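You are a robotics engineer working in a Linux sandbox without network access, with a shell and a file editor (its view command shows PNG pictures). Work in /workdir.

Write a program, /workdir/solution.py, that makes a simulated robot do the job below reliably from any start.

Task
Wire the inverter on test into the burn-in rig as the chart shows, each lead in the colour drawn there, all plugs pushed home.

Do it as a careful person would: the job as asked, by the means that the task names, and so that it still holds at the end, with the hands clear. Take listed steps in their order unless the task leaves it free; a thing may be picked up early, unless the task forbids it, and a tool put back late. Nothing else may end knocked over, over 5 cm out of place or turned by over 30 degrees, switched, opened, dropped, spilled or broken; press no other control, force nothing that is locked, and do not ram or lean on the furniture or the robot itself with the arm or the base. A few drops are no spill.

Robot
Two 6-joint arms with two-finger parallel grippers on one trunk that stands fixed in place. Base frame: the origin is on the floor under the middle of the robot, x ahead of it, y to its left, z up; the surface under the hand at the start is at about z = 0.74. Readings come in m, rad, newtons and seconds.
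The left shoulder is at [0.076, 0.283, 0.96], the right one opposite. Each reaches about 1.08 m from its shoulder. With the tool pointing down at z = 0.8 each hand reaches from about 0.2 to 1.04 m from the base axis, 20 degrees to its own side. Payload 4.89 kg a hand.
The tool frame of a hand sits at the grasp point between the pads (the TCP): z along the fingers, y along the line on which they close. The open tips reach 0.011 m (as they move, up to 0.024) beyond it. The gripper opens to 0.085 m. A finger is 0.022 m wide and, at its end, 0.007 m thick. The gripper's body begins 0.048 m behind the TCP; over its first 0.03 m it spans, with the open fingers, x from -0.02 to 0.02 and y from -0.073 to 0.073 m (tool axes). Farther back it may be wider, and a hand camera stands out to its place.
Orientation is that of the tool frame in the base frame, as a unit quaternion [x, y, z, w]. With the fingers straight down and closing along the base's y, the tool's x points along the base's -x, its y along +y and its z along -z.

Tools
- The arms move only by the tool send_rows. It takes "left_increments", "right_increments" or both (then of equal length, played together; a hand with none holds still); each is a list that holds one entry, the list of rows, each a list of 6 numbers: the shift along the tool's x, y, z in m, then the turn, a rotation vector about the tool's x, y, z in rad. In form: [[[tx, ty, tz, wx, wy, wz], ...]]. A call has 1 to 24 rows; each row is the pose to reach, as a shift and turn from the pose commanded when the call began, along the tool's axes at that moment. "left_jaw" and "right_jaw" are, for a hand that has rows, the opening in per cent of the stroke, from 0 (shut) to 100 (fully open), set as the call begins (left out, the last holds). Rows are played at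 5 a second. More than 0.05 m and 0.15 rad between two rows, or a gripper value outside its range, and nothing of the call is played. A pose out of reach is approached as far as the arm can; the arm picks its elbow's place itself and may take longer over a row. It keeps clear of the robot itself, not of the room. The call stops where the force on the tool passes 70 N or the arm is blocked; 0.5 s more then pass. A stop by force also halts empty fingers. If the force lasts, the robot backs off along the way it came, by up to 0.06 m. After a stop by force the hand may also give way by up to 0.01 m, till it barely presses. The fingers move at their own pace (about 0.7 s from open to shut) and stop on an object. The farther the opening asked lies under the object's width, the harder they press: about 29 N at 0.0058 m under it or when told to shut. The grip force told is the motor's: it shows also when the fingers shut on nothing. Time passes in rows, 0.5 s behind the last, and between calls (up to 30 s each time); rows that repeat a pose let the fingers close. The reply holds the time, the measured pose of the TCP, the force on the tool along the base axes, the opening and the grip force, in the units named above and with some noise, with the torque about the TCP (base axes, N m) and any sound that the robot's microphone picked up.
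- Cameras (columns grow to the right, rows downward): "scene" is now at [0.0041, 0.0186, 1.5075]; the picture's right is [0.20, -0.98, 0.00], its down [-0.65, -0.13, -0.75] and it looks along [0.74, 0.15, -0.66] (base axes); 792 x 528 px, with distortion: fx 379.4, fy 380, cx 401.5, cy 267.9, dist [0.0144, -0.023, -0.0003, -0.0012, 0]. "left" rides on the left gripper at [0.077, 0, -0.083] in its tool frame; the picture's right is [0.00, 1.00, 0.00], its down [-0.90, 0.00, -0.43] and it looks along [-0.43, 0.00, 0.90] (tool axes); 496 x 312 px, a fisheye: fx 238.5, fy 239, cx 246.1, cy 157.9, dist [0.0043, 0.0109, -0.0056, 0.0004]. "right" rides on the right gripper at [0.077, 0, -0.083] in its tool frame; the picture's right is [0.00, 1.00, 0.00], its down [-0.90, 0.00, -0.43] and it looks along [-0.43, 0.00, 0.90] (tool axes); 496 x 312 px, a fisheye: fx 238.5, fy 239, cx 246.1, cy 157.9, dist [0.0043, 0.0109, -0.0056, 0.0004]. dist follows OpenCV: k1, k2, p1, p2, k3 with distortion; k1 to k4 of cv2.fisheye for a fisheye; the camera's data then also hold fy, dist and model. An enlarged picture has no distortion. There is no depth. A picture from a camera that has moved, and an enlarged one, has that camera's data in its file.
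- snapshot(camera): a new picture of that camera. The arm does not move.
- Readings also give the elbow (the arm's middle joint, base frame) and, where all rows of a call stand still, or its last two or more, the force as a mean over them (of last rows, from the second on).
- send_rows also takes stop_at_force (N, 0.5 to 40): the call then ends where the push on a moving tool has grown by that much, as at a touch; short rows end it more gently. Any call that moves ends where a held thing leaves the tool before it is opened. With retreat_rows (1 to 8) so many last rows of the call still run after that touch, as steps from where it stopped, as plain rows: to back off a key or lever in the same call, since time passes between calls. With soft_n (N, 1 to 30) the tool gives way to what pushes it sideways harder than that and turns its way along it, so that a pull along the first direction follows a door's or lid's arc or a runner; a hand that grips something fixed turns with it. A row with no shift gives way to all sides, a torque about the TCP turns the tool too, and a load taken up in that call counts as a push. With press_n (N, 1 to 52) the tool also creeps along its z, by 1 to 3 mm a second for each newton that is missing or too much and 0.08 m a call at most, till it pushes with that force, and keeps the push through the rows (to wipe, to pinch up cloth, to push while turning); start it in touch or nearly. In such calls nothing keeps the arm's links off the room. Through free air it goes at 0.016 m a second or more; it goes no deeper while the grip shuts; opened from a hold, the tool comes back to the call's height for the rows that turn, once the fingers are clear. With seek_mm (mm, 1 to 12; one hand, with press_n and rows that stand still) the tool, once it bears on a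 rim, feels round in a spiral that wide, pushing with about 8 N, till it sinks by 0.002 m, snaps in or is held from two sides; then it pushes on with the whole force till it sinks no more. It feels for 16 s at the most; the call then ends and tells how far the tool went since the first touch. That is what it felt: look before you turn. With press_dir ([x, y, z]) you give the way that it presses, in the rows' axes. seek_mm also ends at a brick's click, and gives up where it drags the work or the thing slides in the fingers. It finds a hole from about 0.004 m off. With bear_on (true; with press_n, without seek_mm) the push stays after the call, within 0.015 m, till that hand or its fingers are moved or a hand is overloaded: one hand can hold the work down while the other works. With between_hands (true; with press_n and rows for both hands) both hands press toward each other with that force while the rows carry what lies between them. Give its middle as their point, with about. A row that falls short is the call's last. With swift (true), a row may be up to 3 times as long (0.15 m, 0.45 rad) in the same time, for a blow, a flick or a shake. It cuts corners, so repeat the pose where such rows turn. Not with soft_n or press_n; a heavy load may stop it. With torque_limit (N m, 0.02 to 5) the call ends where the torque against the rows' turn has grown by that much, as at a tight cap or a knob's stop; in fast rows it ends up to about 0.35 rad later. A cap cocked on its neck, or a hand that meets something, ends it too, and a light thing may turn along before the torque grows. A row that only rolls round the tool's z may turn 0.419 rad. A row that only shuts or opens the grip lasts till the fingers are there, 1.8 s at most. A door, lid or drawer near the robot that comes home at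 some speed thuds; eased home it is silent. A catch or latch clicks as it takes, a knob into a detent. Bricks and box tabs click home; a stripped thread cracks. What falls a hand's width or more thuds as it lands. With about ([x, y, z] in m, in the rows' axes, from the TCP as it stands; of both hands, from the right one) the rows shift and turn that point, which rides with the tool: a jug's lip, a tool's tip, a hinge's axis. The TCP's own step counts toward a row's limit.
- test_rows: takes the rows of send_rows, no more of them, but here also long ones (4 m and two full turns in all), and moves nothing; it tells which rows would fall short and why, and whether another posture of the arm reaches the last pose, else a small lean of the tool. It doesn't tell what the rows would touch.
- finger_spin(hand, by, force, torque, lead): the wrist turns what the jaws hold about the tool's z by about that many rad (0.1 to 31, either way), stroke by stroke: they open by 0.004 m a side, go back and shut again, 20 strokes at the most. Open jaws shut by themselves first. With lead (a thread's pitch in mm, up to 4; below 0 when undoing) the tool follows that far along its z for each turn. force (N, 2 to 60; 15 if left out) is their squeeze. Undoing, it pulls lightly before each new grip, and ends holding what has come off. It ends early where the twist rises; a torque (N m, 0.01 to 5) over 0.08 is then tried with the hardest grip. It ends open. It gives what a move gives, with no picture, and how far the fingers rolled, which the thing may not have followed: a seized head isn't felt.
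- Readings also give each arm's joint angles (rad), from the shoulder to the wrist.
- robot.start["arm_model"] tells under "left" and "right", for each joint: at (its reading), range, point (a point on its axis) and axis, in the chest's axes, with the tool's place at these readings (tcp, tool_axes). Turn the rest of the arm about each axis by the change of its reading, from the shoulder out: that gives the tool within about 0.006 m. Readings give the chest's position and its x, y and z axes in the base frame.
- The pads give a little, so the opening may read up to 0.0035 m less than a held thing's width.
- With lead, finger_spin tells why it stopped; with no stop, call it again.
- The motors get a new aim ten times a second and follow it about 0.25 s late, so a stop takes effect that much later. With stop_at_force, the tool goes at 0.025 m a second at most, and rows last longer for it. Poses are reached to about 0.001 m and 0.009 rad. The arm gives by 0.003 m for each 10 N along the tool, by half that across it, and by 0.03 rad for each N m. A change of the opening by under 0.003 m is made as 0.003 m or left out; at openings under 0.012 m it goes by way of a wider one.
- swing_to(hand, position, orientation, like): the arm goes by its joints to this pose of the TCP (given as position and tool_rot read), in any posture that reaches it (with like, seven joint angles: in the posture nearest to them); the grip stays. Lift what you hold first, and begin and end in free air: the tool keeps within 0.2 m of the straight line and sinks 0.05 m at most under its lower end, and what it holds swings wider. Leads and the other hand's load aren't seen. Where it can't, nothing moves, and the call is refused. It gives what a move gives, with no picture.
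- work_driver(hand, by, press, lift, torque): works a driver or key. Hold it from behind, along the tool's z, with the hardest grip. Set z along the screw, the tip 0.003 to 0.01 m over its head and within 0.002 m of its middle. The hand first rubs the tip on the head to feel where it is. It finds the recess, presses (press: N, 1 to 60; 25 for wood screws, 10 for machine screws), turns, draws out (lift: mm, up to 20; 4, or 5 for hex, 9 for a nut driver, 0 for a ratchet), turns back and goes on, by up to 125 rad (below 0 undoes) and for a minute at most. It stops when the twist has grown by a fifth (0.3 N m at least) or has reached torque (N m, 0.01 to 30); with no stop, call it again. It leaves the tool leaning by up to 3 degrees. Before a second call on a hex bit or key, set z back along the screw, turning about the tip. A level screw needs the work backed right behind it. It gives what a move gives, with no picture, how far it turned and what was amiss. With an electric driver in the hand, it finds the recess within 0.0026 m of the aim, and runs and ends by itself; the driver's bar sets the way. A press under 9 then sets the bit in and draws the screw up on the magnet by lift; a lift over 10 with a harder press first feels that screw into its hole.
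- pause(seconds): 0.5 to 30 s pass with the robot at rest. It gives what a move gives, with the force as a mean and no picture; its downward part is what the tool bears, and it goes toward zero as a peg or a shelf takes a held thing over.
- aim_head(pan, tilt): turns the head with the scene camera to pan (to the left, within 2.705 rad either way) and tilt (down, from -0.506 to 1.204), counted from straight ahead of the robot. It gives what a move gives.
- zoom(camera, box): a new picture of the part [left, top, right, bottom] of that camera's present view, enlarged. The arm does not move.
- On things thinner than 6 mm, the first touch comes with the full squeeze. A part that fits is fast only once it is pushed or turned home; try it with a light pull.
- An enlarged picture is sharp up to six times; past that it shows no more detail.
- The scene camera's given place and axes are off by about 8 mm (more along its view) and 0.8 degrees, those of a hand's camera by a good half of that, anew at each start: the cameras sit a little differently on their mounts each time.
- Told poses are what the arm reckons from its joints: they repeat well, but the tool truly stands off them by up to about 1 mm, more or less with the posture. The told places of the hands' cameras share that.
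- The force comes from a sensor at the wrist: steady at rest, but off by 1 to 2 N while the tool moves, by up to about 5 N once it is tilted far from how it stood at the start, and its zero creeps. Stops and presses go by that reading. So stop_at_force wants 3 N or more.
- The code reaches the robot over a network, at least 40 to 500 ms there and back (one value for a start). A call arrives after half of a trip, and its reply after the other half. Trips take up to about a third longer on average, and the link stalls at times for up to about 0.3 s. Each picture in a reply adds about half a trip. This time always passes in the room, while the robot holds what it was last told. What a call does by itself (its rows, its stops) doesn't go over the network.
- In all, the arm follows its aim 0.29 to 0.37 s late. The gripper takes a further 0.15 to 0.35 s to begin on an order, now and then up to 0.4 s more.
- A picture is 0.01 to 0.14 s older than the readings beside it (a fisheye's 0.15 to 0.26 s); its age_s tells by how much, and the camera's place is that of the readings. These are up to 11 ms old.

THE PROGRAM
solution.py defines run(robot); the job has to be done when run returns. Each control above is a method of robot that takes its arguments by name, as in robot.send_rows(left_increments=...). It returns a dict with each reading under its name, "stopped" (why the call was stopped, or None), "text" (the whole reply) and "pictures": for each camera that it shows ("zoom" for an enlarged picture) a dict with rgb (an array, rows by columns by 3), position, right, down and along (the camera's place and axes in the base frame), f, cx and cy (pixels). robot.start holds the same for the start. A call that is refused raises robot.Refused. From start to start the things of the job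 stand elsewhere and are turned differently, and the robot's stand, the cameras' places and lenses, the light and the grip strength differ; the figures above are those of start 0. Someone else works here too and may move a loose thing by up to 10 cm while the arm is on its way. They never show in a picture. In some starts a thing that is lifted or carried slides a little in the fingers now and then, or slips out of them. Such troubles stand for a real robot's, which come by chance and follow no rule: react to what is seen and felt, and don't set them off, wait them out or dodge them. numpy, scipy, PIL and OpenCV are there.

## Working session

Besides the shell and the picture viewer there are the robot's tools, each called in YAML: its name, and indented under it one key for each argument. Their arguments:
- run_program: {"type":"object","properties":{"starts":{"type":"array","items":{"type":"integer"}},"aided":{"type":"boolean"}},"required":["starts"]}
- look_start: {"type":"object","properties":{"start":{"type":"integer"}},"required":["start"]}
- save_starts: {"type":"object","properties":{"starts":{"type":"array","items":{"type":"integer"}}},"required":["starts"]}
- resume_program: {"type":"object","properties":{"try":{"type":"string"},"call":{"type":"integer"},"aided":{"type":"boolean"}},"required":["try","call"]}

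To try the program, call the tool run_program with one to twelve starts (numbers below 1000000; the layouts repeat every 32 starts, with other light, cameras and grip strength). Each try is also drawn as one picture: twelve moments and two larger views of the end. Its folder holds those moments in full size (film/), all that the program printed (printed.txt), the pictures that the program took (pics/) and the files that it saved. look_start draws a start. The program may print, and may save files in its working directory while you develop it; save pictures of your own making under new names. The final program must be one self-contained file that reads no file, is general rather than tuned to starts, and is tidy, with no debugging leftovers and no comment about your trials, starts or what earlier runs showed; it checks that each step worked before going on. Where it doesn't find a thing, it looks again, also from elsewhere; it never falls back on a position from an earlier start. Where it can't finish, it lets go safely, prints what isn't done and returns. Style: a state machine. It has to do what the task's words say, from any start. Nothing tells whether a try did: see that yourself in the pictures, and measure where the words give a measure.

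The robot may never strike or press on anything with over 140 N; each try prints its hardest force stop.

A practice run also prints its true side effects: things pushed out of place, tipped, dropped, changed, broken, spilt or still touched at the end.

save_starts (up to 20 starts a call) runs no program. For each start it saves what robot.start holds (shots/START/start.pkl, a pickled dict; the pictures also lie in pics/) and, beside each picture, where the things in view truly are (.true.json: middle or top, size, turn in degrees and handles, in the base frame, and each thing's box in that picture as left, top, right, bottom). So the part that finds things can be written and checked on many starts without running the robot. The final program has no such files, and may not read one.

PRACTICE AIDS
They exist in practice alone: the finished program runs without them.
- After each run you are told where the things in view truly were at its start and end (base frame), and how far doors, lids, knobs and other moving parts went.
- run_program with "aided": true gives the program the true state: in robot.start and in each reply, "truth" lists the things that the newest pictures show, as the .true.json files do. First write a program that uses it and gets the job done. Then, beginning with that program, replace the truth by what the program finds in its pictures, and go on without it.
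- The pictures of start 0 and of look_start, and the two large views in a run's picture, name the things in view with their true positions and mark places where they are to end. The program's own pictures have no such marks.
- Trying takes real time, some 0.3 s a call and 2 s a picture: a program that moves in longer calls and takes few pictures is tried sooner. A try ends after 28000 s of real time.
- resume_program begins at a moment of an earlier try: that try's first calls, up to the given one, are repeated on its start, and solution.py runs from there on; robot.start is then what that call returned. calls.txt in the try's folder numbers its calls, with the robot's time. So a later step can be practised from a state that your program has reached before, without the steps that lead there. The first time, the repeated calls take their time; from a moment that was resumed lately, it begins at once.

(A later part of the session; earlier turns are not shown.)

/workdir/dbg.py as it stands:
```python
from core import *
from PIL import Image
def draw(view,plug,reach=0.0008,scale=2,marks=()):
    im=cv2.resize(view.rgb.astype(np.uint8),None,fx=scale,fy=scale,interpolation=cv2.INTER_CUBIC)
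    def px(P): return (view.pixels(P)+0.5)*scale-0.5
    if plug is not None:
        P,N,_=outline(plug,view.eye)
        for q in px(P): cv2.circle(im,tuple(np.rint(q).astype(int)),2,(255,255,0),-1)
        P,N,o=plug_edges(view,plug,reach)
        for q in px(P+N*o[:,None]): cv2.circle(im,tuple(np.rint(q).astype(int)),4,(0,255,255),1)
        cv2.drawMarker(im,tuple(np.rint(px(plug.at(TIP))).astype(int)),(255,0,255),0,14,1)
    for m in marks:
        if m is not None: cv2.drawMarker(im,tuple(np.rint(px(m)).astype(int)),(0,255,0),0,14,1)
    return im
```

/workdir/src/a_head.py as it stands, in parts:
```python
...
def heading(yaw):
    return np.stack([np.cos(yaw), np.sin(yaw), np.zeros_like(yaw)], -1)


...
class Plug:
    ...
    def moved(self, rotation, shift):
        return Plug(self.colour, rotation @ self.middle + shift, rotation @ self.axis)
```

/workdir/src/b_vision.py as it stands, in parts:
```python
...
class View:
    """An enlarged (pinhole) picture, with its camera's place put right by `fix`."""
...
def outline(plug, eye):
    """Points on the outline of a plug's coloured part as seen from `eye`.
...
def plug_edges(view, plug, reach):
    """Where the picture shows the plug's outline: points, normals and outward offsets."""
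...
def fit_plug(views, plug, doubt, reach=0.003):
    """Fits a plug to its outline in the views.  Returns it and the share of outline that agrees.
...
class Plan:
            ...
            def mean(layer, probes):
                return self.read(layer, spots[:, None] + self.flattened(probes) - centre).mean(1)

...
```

View /workdir/v/a.png

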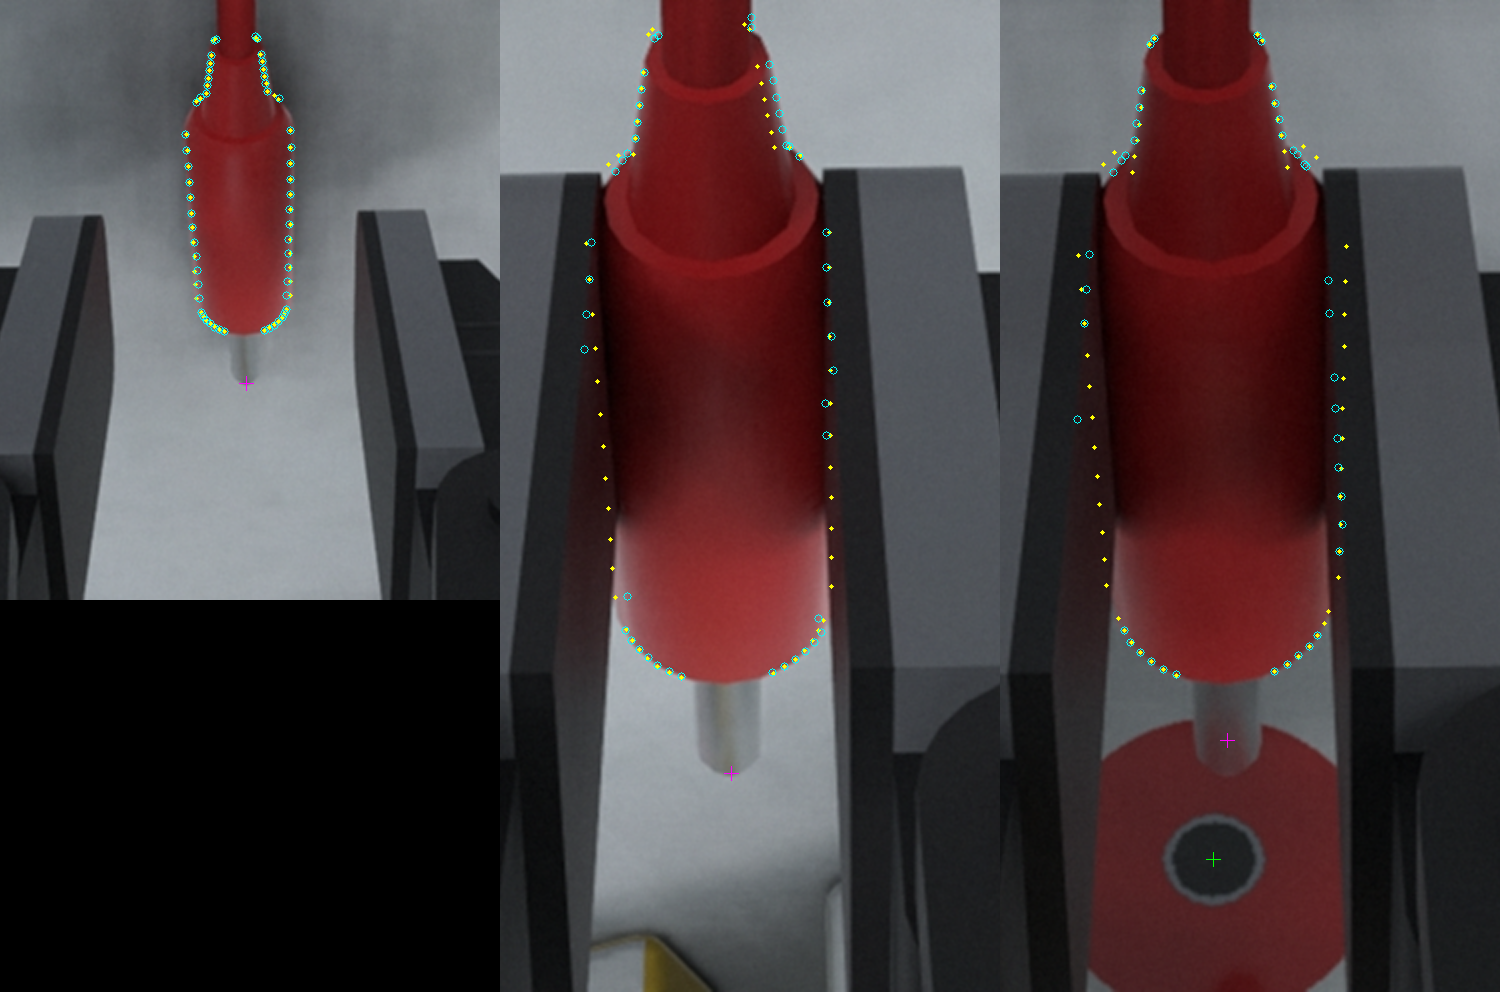

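```bash
cd /workdir && cat > t6.py <<'E'
from dbg import *; import pickle,time
np.set_printoptions(precision=2,suppress=True,linewidth=170)
rigs,fixes=pickle.load(open('cal0.pkl','rb')); rig=rigs['left']
L=pickle.load(open('runs/005_start0/log.pkl','rb'))
Z=[View(r['pictures']['zoom'],fixes['left']) for n,k,r in L if n=='zoom' and k['camera']=='left']
L=pickle.load(open('runs/004_start0/log.pkl','rb'))
Y=[View(r['pictures']['zoom'],fixes['left']) for n,k,r in L if n=='zoom' and k['camera']=='left']
p=Plug('red',np.array([0.6565,0.285,0.748]),heading(np.radians(-26)))
f,q=fit_plug([Y[0],Y[1],Y[2],Z[0],Z[1]],p,[0.003,0.003,0.003,0.1,0.001]);print(f.middle*1000,q)
def offs(v,f):
    P,N,A=outline(f,v.eye); p,n,o=plug_edges(v,f,0.0008); out=np.full(len(P),np.nan)
    for a,b in zip(p,o): out[np.linalg.norm(P-a,axis=1).argmin()]=b
    return out.reshape(2,-1).mean(0)*1000
print(outline(f,Z[0].eye)[2][:29]*1000)
for v in (Y[0],Y[1],Y[2],Z[0],Z[1]): print(offs(v,f))
f,q=fit_plug([Z[2]],f,[0.00001,0.003,0.00001,0.1,0.0001]);print(f.middle*1000,q)
v=Z[2]; loc=f.moved(v.axes.T,-v.axes.T@v.eye)
for v in Z[2:]: print(offs(v,loc.moved(v.axes,v.eye)))
E
python3 t6.py
```

```text
[656.91 285.14 747.42] 0.8068965517241379
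[-27.   -26.   -25.   -24.   -23.   -22.   -16.   -13.55 -11.09  -8.64  -6.18  -3.73  -1.27   1.18   3.64   6.09   8.55  11.    12.    12.    12.    12.    12.    12.
  12.   -18.   -18.   -28.   -28.  ]
[ 0.03  0.01  0.02 -0.01 -0.04 -0.1  -0.2  -0.25 -0.23 -0.27 -0.35 -0.4  -0.41 -0.44 -0.51 -0.58 -0.54 -0.47  0.01 -0.03 -0.09 -0.14 -0.23 -0.28 -0.3   0.06 -0.04  0.02
 -0.11]
[ 0.02 -0.01 -0.02 -0.03 -0.07 -0.08 -0.32 -0.33 -0.33 -0.35 -0.38 -0.4  -0.37 -0.41 -0.44 -0.48 -0.52 -0.49 -0.18 -0.15 -0.18 -0.2  -0.25 -0.3  -0.36  0.52  0.37 -0.11
 -0.15]
[-0.07 -0.06  0.   -0.11 -0.14 -0.18 -0.27 -0.26 -0.31 -0.34 -0.34 -0.38   nan   nan   nan   nan   nan   nan  0.16  0.13  0.06 -0.01 -0.08 -0.18 -0.26 -0.04 -0.29 -0.15
 -0.22]
[-0.06 -0.04 -0.07 -0.06 -0.06 -0.12 -0.15 -0.16 -0.2  -0.24 -0.28 -0.3  -0.33 -0.38 -0.46 -0.46 -0.53 -0.61 -0.02  0.02 -0.   -0.02 -0.03 -0.05 -0.19  0.03 -0.2   0.03
  0.05]
[-0.01 -0.03 -0.05 -0.03 -0.02   nan -0.12 -0.14 -0.13 -0.21 -0.31 -0.36 -0.4  -0.47 -0.45 -0.47 -0.6  -0.68  0.06  0.1   0.12  0.06  0.06 -0.01 -0.21   nan   nan  0.
  0.03]
[656.39 284.07 747.42] 0.46551724137931033
[-0.09 -0.09 -0.09 -0.08 -0.03   nan -0.5  -0.35 -0.2  -0.03  0.14   nan   nan   nan   nan   nan   nan   nan  0.2   0.24  0.22  0.18  0.16 -0.01 -0.23   nan -0.46 -0.12
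 -0.1 ]
[-0.03  0.02 -0.   -0.    0.03   nan -0.43 -0.27 -0.14  0.06  0.37   nan   nan   nan   nan   nan   nan   nan  0.21  0.25  0.23  0.23  0.24   nan   nan   nan -0.48 -0.13
 -0.07]
[ 0.19  0.2   0.2   0.21  0.22  0.61 -0.44 -0.29 -0.14  0.06  0.33   nan   nan   nan   nan   nan   nan   nan  0.2   0.24  0.22  0.22  0.26   nan   nan -0.35 -0.46 -0.13
 -0.09]
[ 0.16  0.16  0.17  0.18  0.2   0.62 -0.44 -0.22 -0.02  0.09   nan   nan   nan   nan   nan   nan   nan -0.12  0.2   0.23  0.22  0.23  0.25  0.2    nan -0.34 -0.45 -0.15
 -0.09]
[ 0.1   0.1   0.12  0.14  0.16  0.59 -0.43 -0.32   nan  0.03  0.18   nan   nan   nan   nan   nan   nan   nan  0.19  0.2   0.2   0.2   0.21  0.1  -0.23 -0.38 -0.48 -0.17
 -0.13]
```

```bash
cd /workdir && ls && cat src/a_head.py && cat src/b_vision.py
```

```text
__pycache__
cal0.pkl
common.py
core.py
dbg.py
dev.py
mont.py
pics
runs
shots
solution.py
src
start0
t1.py
t2.py
t3.py
t4.py
t5.py
t6.py
v
vis.py
"""Wires the inverter on test into the burn-in rig.

The scene camera surveys the bench, and a hand's camera guides each grasp and each
insertion.  The job itself is the state machine in the class Job.
"""
import itertools
from dataclasses import dataclass

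import cv2
import numpy as np
from scipy import ndimage
from scipy.optimize import least_squares
from scipy.spatial.transform import Rotation

UP = np.array([0.0, 0.0, 1.0])

# The rig.  Its twelve sockets, from left to right: name, colour, distance from the first.
SOCKETS = [
    ("supply +", "red", 0.0), ("supply -", "black", 0.050),
    ("ammeter IN", "red", 0.141), ("ammeter OUT", "red", 0.189),
    ("inverter DC-", "black", 0.263), ("inverter DC+", "red", 0.309),
    ("inverter L", "brown", 0.375), ("inverter N", "blue", 0.421),
    ("inverter EARTH", "green", 0.467),
    ("load L", "brown", 0.545), ("load N", "blue", 0.595), ("load EARTH", "green", 0.645),
]
NAME, COLOUR, OFFSET = zip(*SOCKETS)
CHART = [(0, 2), (1, 4), (3, 5), (6, 9), (7, 10), (8, 11)]
COLOURS = ("red", "black", "brown", "blue", "green")
SOCKET_HEIGHT = 0.042
DISC_RADIUS = 0.010
RING_RADIUS = 0.0028
RIG_HEIGHT = 0.130
RIG_HALF_WIDTH = 0.39
BENCH_HEIGHT = 0.74

# A lead.  Places along a plug count from its middle toward its pin.
TAIL, SHOULDER, FACE, TIP = -0.028, -0.018, 0.012, 0.028
TAIL_RADIUS, NECK_RADIUS, BODY_RADIUS, CABLE_RADIUS = 0.0026, 0.0040, 0.0060, 0.0020
CABLE_LENGTH = 0.33

# The hands.
STROKE = 0.085
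FINGER_REACH = 0.024
FINGER_HALF_WIDTH = 0.011
FINGER_THICKNESS = 0.007
WORK_TILT = 0.25


def unit(v):
    return v / np.linalg.norm(v, axis=-1, keepdims=True)


def heading(yaw):
    return np.stack([np.cos(yaw), np.sin(yaw), np.zeros_like(yaw)], -1)


def wrapped(angle):
    return (angle + np.pi) % (2 * np.pi) - np.pi


def ramp(value, zero, one):
    return np.clip((value - zero) / (one - zero), 0, 1)


def turned(rotvec):
    return Rotation.from_rotvec(rotvec).as_matrix()


@dataclass
class Rig:
    """The row of sockets: its middle, and the way that plugs go in."""
    middle: np.ndarray
    yaw: float = 0.0

    @property
    def inward(self):
        return heading(self.yaw)

    @property
    def left(self):
        return heading(self.yaw + np.pi / 2)

    @property
    def sockets(self):
        return self.middle + np.outer(OFFSET[-1] / 2 - np.array(OFFSET), self.left)

    @property
    def bench(self):
        return self.middle[2] - SOCKET_HEIGHT

    def depth(self, points):
        """How far points lie behind the panels; below zero in front of them."""
        return (points - self.middle) @ self.inward

    def on_bench(self, depth, left, height=0.0):
        return self.middle + depth * self.inward + left * self.left + (height - SOCKET_HEIGHT) * UP

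    def seated(self, socket):
        """The plug as it sits when it is home in this socket."""
        return Plug(COLOUR[socket], self.sockets[socket] - FACE * self.inward, self.inward)


@dataclass
class Plug:
    colour: str
    middle: np.ndarray
    axis: np.ndarray

    @property
    def yaw(self):
        return np.arctan2(self.axis[1], self.axis[0])

    def at(self, along):
        return self.middle + np.multiply.outer(along, self.axis)

    def moved(self, rotation, shift):
        return Plug(self.colour, rotation @ self.middle + shift, rotation @ self.axis)


# ---------------------------------------------------------------- pictures

class View:
    """An enlarged (pinhole) picture, with its camera's place put right by `fix`."""

    def __init__(self, picture, fix):
        self.rgb = picture["rgb"].astype(np.float32)
        u, _, vt = np.linalg.svd(np.column_stack([picture[k] for k in ("right", "down", "along")]))
        self.told_axes, self.told_eye = u @ vt, np.array(picture["position"], float)
        self.f, self.centre = picture["f"], np.array([picture["cx"], picture["cy"]])
        dimmest = self.rgb.min(2)
        low, high = np.percentile(dimmest, [82, 97])
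        self.white = np.median(self.rgb[(dimmest >= low) & (dimmest <= high)], axis=0) + 1
        self.put_right(fix)

    def put_right(self, fix):
        self.eye = self.told_eye + self.told_axes @ fix[:3]
        self.axes = self.told_axes @ turned(fix[3:])

    def pixels(self, points):
        local = (points - self.eye) @ self.axes
        return self.centre + self.f * local[..., :2] / np.maximum(local[..., 2:], 1e-3)

    def pixel_size(self, point):
        return np.linalg.norm(point - self.eye) / self.f

    def sample(self, points):
        """White-balanced colours at a grid of points; NaN outside the picture."""
        uv = self.pixels(points).astype(np.float32)
        rgb = cv2.remap(self.rgb, uv[..., 0], uv[..., 1], cv2.INTER_LINEAR,
                        borderMode=cv2.BORDER_CONSTANT, borderValue=(np.nan,) * 3)
        return rgb / self.white


def colour_shares(rgb, ground=1.0):
    """For each colour of lead, how much (0 to 1) the white-balanced pixels look like it."""
    rgb = np.nan_to_num(rgb, nan=1.0)
    red, green, blue = np.moveaxis(rgb, -1, 0)
    high = rgb.max(-1)
    chroma = high - rgb.min(-1)
    vivid = ramp(chroma / (high + 1e-3), 0.22, 0.42) * ramp(chroma, 0.05, 0.11)
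    brownish = ramp((green - blue) / (chroma + 1e-3), 0.10, 0.22)
    return {"red": vivid * (red >= high) * (1 - brownish),
            "brown": vivid * (red >= high) * brownish,
            "blue": vivid * (blue >= high),
            "green": vivid * (green >= high),
            "black": (1 - vivid) * ramp(high / ground, 0.58, 0.38)}


def paleness(rgb):
    """High on the bench and the panels, low on every lead and socket."""
    return np.nan_to_num(1.5 * rgb.min(-1) - 0.5 * rgb.max(-1))


# ---------------------------------------------------------------- the rig

def spokes(rig, count):
    angles = np.linspace(0, 2 * np.pi, count, endpoint=False)
    return np.outer(np.cos(angles), rig.left) + np.outer(np.sin(angles), UP), angles


def refine_disc(view, rig, centre):
    """The exact middle of the round disc near this point of the panels, or None."""
    ways, angles = spokes(rig, 48)
    basis = np.column_stack([np.cos(angles), np.sin(angles), np.ones(48),
                             np.cos(2 * angles), np.sin(2 * angles)])
    radii = np.arange(0.006, 0.0145, 0.0001)
    tolerance = max(0.0004, 0.6 * view.pixel_size(centre))
    for _ in range(2):
        profile = paleness(view.sample(centre + ways[:, None] * radii[:, None]))
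        slope = ndimage.gaussian_filter1d(profile, 4, axis=1, order=1, mode="nearest")
        edge = radii[slope.argmax(1)]
        good = slope.max(1) > 0.5 * np.median(slope.max(1))
        for factor in (3, 1.5, 1):
            if good.sum() < 20:
                return None
            fit = np.linalg.lstsq(basis[good], edge[good], rcond=None)[0]
            good = np.abs(basis @ fit - edge) < factor * tolerance
        centre = centre + fit[0] * rig.left + fit[1] * UP
    return centre if good.sum() >= 40 else None


def find_discs(view, rig, half_height):
    """Coloured discs on a pale ground in the plane of the panels: [(colour, point)]."""
    step = 0.0007
    points = (rig.middle + np.arange(-half_height, half_height, step)[:, None, None] * UP
              + np.arange(-0.55, 0.55, step)[:, None] * rig.left)
    shade = np.log(np.nan_to_num(view.sample(points)).min(2) + 0.04)
    size = int(1.4 * DISC_RADIUS / step)
    rows, columns = np.mgrid[-size:size + 1, -size:size + 1] * step / DISC_RADIUS
    radius, angle = np.hypot(rows, columns), np.arctan2(rows, columns)
    contrast = np.inf
    for way in np.arange(8) * np.pi / 4:
        sector = np.cos(angle - way) > 0.85
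        inner = sector & (radius > 0.45) & (radius < 0.8)
        outer = sector & (radius > 1.13) & (radius < 1.35)
        kernel = outer / outer.sum() - inner / inner.sum()
        contrast = np.minimum(contrast, cv2.filter2D(shade, -1, kernel))
    peaks = (contrast == ndimage.maximum_filter(contrast, 2 * size)) & (contrast > 0.3)
    discs = []
    for point in points[peaks]:
        centre = refine_disc(view, rig, point)
        if centre is not None:
            rings = centre + DISC_RADIUS * np.multiply.outer([0.65, 1.25], spokes(rig, 16)[0])
            inside, outside = np.median(np.nan_to_num(view.sample(rings)), axis=1)
            shares = colour_shares(inside / (outside + 1e-3))
            discs.append((max(shares, key=shares.get), centre))
    return discs


def match_discs(discs, rig, stretch, slack):
    """Which disc is which socket, by their colours and spacing: {socket: point}."""
    sockets, best = rig.sockets, {}
    named = [(i, point) for colour, point in discs for i in range(12) if COLOUR[i] == colour
             and np.linalg.norm(point - sockets[i]) < slack]
    for (i, first), (j, second) in itertools.permutations(named, 2):
        if i >= j:
            continue
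        run = (second - first) / (OFFSET[j] - OFFSET[i])
        if np.linalg.norm(run + rig.left) < stretch:
            match = {k: point for k, point in named
                     if np.linalg.norm(first + run * (OFFSET[k] - OFFSET[i]) - point) < 0.005}
            best = max(best, match, key=len)
    return best


def adjust(sightings, rig, rig_doubt, fix_doubt):
    """Fits the rig's place and the camera's mounting error to [(view, {socket: pixel})].

    Returns the rig, the error, and the typical misfit in pixels.
    """
    doubt = np.concatenate([rig_doubt, np.repeat(fix_doubt, 3)])

    def unpack(x):
        change = x * doubt
        return Rig(rig.middle + change[:3], rig.yaw + change[3]), change[4:]

    def misfit(x):
        trial, fix = unpack(x)
        errors = []
        for view, seen in sightings:
            view.put_right(fix)
            errors.append(view.pixels(trial.sockets[list(seen)]) - np.array(list(seen.values())))
        return np.concatenate(errors).ravel()

    x = least_squares(lambda x: np.concatenate([misfit(x) / 0.4, x]), np.zeros(10)).x
    return *unpack(x), np.sqrt(np.mean(misfit(x) ** 2))


def find_hole(view, rig, guess):
    """The middle of the pale ring round a socket's hole near `guess`, or None."""
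    step, half = 0.0001, 85
    span = np.arange(-half, half + 1) * step
    points = guess + span[:, None, None] * UP + span[:, None] * rig.left
    shade = np.log(np.nan_to_num(view.sample(points)).min(2) + 0.04)
    rows, columns = np.mgrid[-42:43, -42:43] * step
    off_ring, angle = np.hypot(rows, columns) - RING_RADIUS, np.arctan2(rows, columns)
    ridges = []
    for way in np.arange(8) * np.pi / 4:
        sector = np.cos(angle - way) > 0.92
        bands = [sector & (np.abs(off_ring - at) < 0.0002) for at in (0, -0.0008, 0.0008)]
        ring, inside, outside = (cv2.filter2D(shade, -1, band / band.sum()) for band in bands)
        ridges.append(ring - np.maximum(inside, outside))
    score = np.sort(ridges, axis=0)[:6].mean(0)[42:-42, 42:-42]
    best = np.unravel_index(score.argmax(), score.shape)
    return points[42:-42, 42:-42][best] if score[best] > 0.12 else None


# ---------------------------------------------------------------- plugs

def outline(plug, eye):
    """Points on the outline of a plug's coloured part as seen from `eye`.

    Returns the points, their outward normals and their places along the plug.
    """
    to_eye = eye - plug.middle
    near = unit(to_eye - (to_eye @ plug.axis) * plug.axis)
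    side = np.cross(plug.axis, near)
    facing = -np.sign(to_eye @ plug.axis + 1e-9)
    flare = (NECK_RADIUS - TAIL_RADIUS) / (SHOULDER - TAIL)
    flanks = ([(s, TAIL_RADIUS + flare * (s - TAIL), flare) for s in np.linspace(-0.027, -0.022, 6)]
              + [(s, BODY_RADIUS, 0.0) for s in np.linspace(SHOULDER + 0.002, FACE - 0.001, 12)])
    rims = ([(FACE, BODY_RADIUS - 0.0003, a, 1) for a in np.linspace(0.45, 1.25, 7)]
            + [(SHOULDER, BODY_RADIUS - 0.0003, a, -1) for a in (0.85, 1.0)]
            + [(TAIL, TAIL_RADIUS, a, -1) for a in (1.0, 1.15)])
    rows = []
    for out in (side, -side):
        for along, radius, slope in flanks:
            lean = -slope * facing * abs(to_eye @ plug.axis) / (to_eye @ near)
            lean = np.clip(radius / (to_eye @ near) - lean, -0.9, 0.9)
            spoke = out * np.sqrt(1 - lean ** 2) + near * lean
            rows.append((plug.at(along) + radius * spoke, plug.axis + slope * spoke, out, along))
        for along, radius, angle, end in rims:
            bulge = near * facing * end
            spoke = out * np.sin(angle) + bulge * np.cos(angle)
            tangent = out * np.cos(angle) - bulge * np.sin(angle)
            rows.append((plug.at(along) + radius * spoke, tangent, out + end * plug.axis, along))
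    points, tangents, outward, along = (np.array(column) for column in zip(*rows))
    normals = unit(np.cross(points - eye, tangents))
    return points, normals * np.sign(np.sum(normals * outward, 1))[:, None], along


def plug_edges(view, plug, reach):
    """Where the picture shows the plug's outline: points, normals and outward offsets."""
    points, normals, _ = outline(plug, view.eye)
    pixel = view.pixel_size(plug.middle)
    step = max(pixel / 2, 0.00005)
    band = max(round(max(2.5 * pixel, 0.0005) / step), 1)
    count = int(reach / step) + band + 1
    offsets = np.arange(-count, count + 1) * step
    rgb = view.sample(points[:, None] + offsets[:, None] * normals[:, None])
    pale = paleness(rgb)
    slope = ndimage.gaussian_filter1d(pale, max(pixel / step, 1.5), axis=1, order=1, mode="nearest")
    own = colour_shares(rgb)[plug.colour]
    inside, outside = np.roll(own, band, 1), np.roll(own, -band, 1)
    rise = np.roll(pale, -band, 1) - np.roll(pale, band, 1)
    merit = slope * (inside > 0.4) * (outside < inside) * (rise > 0.12) * np.isfinite(rgb[..., 0])
    merit[:, :band + 1] = merit[:, -band - 1:] = 0
    index, rows = merit.argmax(1), np.arange(len(points))
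    before, peak, after = (slope[rows, index + k] for k in (-1, 0, 1))
    found = (merit[rows, index] > 0) & (peak >= before) & (peak >= after)
    nudge = 0.5 * (before - after) / np.minimum(before - 2 * peak + after, -1e-9)
    return points[found], normals[found], (offsets[index] + nudge * step)[found]


def fit_plug(views, plug, doubt, reach=0.003):
    """Fits a plug to its outline in the views.  Returns it and the share of outline that agrees.

    `doubt` tells how far it may lie from where it is given: along, sideways, upward,
    in yaw and in pitch.
    """
    side = unit(np.cross(UP, plug.axis))
    frame = np.array([plug.axis, side, np.cross(plug.axis, side)])
    noise = 0.00005 + 0.3 * np.mean([view.pixel_size(plug.middle) for view in views])
    doubt, change, fitted = np.array(doubt), np.zeros(5), plug
    for scale in (1, 1, 0.6, 0.4, 0.25, 0.15, 0.1):
        window = max(reach * scale, 4 * noise)
        edges = [plug_edges(view, fitted, window) for view in views]
        points, normals, offsets = (np.concatenate(part) for part in zip(*edges))
        arms = np.cross(points - fitted.middle, normals)
        slopes = np.column_stack([normals @ frame.T, arms @ frame[2], -arms @ frame[1]])
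        step = np.zeros(5)
        for _ in range(4):
            weight = 1 / (1 + ((offsets - slopes @ step) / (0.4 * window)) ** 2) ** 2 / noise ** 2
            step = np.linalg.solve(slopes.T * weight @ slopes + np.diag(doubt ** -2),
                                   slopes.T * weight @ offsets - change / doubt ** 2)
        change += step
        fitted = Plug(plug.colour, plug.middle + change[:3] @ frame,
                      unit(plug.axis + np.tan(change[3:]) @ frame[1:]))
    agreeing = np.abs(offsets - slopes @ step) < 2.5 * noise
    return fitted, agreeing.sum() / (len(views) * len(outline(plug, views[0].eye)[0]))


def search_plug(view, plug, shifts, rises, pitches):
    """The best of these slides and turns of a plug in its upright plane, by outline contrast."""
    side = unit(np.cross(UP, plug.axis))
    up = np.cross(plug.axis, side)
    best, best_score = plug, -np.inf
    moves = np.array([shift * plug.axis + rise * up for shift in shifts for rise in rises])
    for pitch in pitches:
        trial = Plug(plug.colour, plug.middle, unit(plug.axis + np.tan(pitch) * up))
        points, normals, along = outline(trial, view.eye)
        points = points + moves[:, None]
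        inside, outside = (view.sample(points + gap * normals) for gap in (-0.0004, 0.0004))
        merit = (colour_shares(inside)[plug.colour]
                 * np.clip(paleness(outside) - paleness(inside), 0, 0.35))
        score = merit.sum(1)
        if score.max() > best_score:
            best_score = score.max()
            best = Plug(plug.colour, trial.middle + moves[score.argmax()], trial.axis)
    return best


class Plan:
    """A map of the leads in a box of the bench, from views that were taken from one place."""

    def __init__(self, views, rig, low, high, step):
        self.rig, self.low, self.step, self.eye = rig, np.array(low[:2]), step, views[0].eye
        self.level = rig.bench + BODY_RADIUS
        x, y = np.meshgrid(*(np.arange(a, b, step) for a, b in zip(low[:2], high[:2])), indexing="ij")
        self.points = np.stack([x, y, np.full_like(x, self.level)], -1)
        rgb = views[0].sample(self.points)
        for view in views[1:]:
            rgb = np.where(np.isnan(rgb), view.sample(self.points), rgb)
        self.rgb = rgb
        size = int(0.03 / step) | 1
        smooth = cv2.blur(np.nan_to_num(rgb, nan=1.0).min(2), (3, 3))
        ground = cv2.morphologyEx(smooth, cv2.MORPH_CLOSE, np.ones((size, size), np.uint8))
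        self.shares = colour_shares(rgb, ground + 1e-3)
        self.shares["black"] *= ground > 0.35
        self.clear_of_rig = rig.depth(self.points) < -0.005
        self.bench = self.clear_of_rig & (ground > 0.35) & np.isfinite(rgb[..., 0])

    def flattened(self, points):
        """Where points show on the map."""
        return self.eye + (points - self.eye) * (self.level - self.eye[2]) / (points - self.eye)[..., 2:]

    def read(self, layer, points, outside=0.0):
        index = np.rint((points[..., :2] - self.low) / self.step).astype(int)
        within = np.all((index >= 0) & (index < layer.shape), -1)
        index = np.where(within[..., None], index, 0)
        return np.where(within, layer[index[..., 0], index[..., 1]], outside)

    def others(self, colour):
        return np.minimum(sum(self.shares[other] for other in COLOURS if other != colour), 1)

    def plugs(self, colour):
        """The loose plugs of one colour, the clearest first."""
        own = self.shares[colour] * self.clear_of_rig
        other = self.others(colour) * self.clear_of_rig
        width = int(0.008 / self.step) | 1
        thick = cv2.blur(own, (width, width)) > 0.6
        labels, count = ndimage.label(thick)
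        stride = max(round(0.0015 / self.step), 1)
        found = []
        for label in range(1, count + 1):
            blob = labels == label
            if blob.sum() * self.step ** 2 > 3e-5:
                blob = ndimage.binary_dilation(blob, iterations=2 * stride)
                spots = self.points[::stride, ::stride][blob[::stride, ::stride]][:3000]
                found += self._match(colour, spots, own + 0.6 * other, own)
        kept = []
        for score, plug in sorted(found, key=lambda item: -item[0]):
            gaps = [np.linalg.norm(plug.at(np.linspace(-0.014, 0.008, 5))[:, None]
                                   - rival.at(np.linspace(SHOULDER, FACE, 9)), axis=2).min()
                    for rival in kept]
            if min(gaps, default=1) > 0.007:
                kept.append(plug)
                plug.score = score
        return kept

    def _match(self, colour, spots, covered, own):
        """Tries a plug's shape at these spots in every direction: [(score, plug)]."""
        centre, found = spots.mean(0), []
        for yaw in np.arange(72) * np.pi / 36:
            plug = Plug(colour, centre, heading(yaw))
            points, normals, along = outline(plug, self.eye)
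            body = (along > SHOULDER) & (along < FACE)

            def mean(layer, probes):
                return self.read(layer, spots[:, None] + self.flattened(probes) - centre).mean(1)

            core = np.vstack([(points - 0.0018 * normals)[body | (along == FACE)],
                              plug.at(np.linspace(-0.014, 0.009, 8))])
            filled, truly = mean(np.minimum(covered, 1), core), mean(own, core)
            score = (filled - 0.4 * mean(own, (points + 0.003 * normals)[body])
                     + 0.25 * (mean(covered, plug.at(np.linspace(-0.034, -0.021, 6))) - 1)
                     - 0.25 * mean(own, np.vstack([(points + 0.003 * normals)[along == FACE],
                                                   plug.at(np.linspace(0.021, 0.030, 10))]))
                     - 0.25 * mean(own, (points + 0.0028 * normals)[along < SHOULDER]))
            score = np.where((truly > 0.55) & (score > 0.6), score, 0)
            for _ in range(3):
                best = score.argmax()
                if score[best] > 0:
                    found.append((score[best], Plug(colour, spots[best], plug.axis)))
                score[np.linalg.norm(spots - spots[best], axis=1) < 0.01] = 0
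        return found

    def follow(self, plug, length):
        """Follows the cable from a plug's tail, by a beam search that favours gentle bends.

        Returns, for each 5 mm of the way, the surviving (paths, headings, scores).
        """
        own = self.shares[plug.colour]
        width = int(0.003 / self.step) | 1
        merit = cv2.blur(np.maximum(own, 0.5 * self.others(plug.colour)), (width, width)) - 0.7
        start, behind = self.flattened(plug.at(np.array([TAIL, TAIL - 0.01])))
        yaws = np.full(5, np.arctan2(*(behind - start)[1::-1]))
        paths = (start + np.outer(np.linspace(-0.003, 0.003, 5), heading(yaws[0] + np.pi / 2)))[:, None]
        scores, stages = np.zeros(5), []
        bends = np.array([0, -0.1, 0.1, -0.22, 0.22, -0.4, 0.4, -0.65, 0.65])
        for _ in range(round(length / 0.005)):
            yaw = (yaws[:, None] + bends).ravel()
            parent = np.repeat(np.arange(len(yaws)), len(bends))
            end = paths[parent, -1] + 0.005 * heading(yaw)
            score = (scores[parent] + self.read(merit, end, -0.2) - 1.5 * np.tile(bends, len(yaws)) ** 2
                     + self.read(merit, end - 0.0025 * heading(yaw), -0.2))
            order = np.argsort(-score)
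            cells = np.rint(np.column_stack([end[order, :2] / 0.0015, yaw[order] / 0.15])).astype(int)
            keep = order[np.sort(np.unique(cells, axis=0, return_index=True)[1])[:400]]
            paths = np.concatenate([paths[parent[keep]], end[keep, None]], 1)
            yaws, scores = yaw[keep], score[keep]
            stages.append((paths, yaws, scores))
        return stages

    def links(self, plug, ends):
        """How well the cable from `plug` leads to each of the plugs `ends`."""
        best = np.full(len(ends), -100.0)
        for paths, yaws, scores in self.follow(plug, CABLE_LENGTH + 0.07):
            stretch = (0.005 * (paths.shape[1] - 1) - CABLE_LENGTH) / 0.03
            for i, end in enumerate(ends):
                tail, middle = self.flattened(end.at(np.array([TAIL, 0.0])))
                miss = np.linalg.norm(paths[:, -1] - tail, axis=1) / 0.006
                skew = wrapped(yaws - np.arctan2(*(middle - tail)[1::-1])) / 0.5
                best[i] = max(best[i], np.max(scores - miss ** 2 - skew ** 2 - stretch ** 2))
        return best
```

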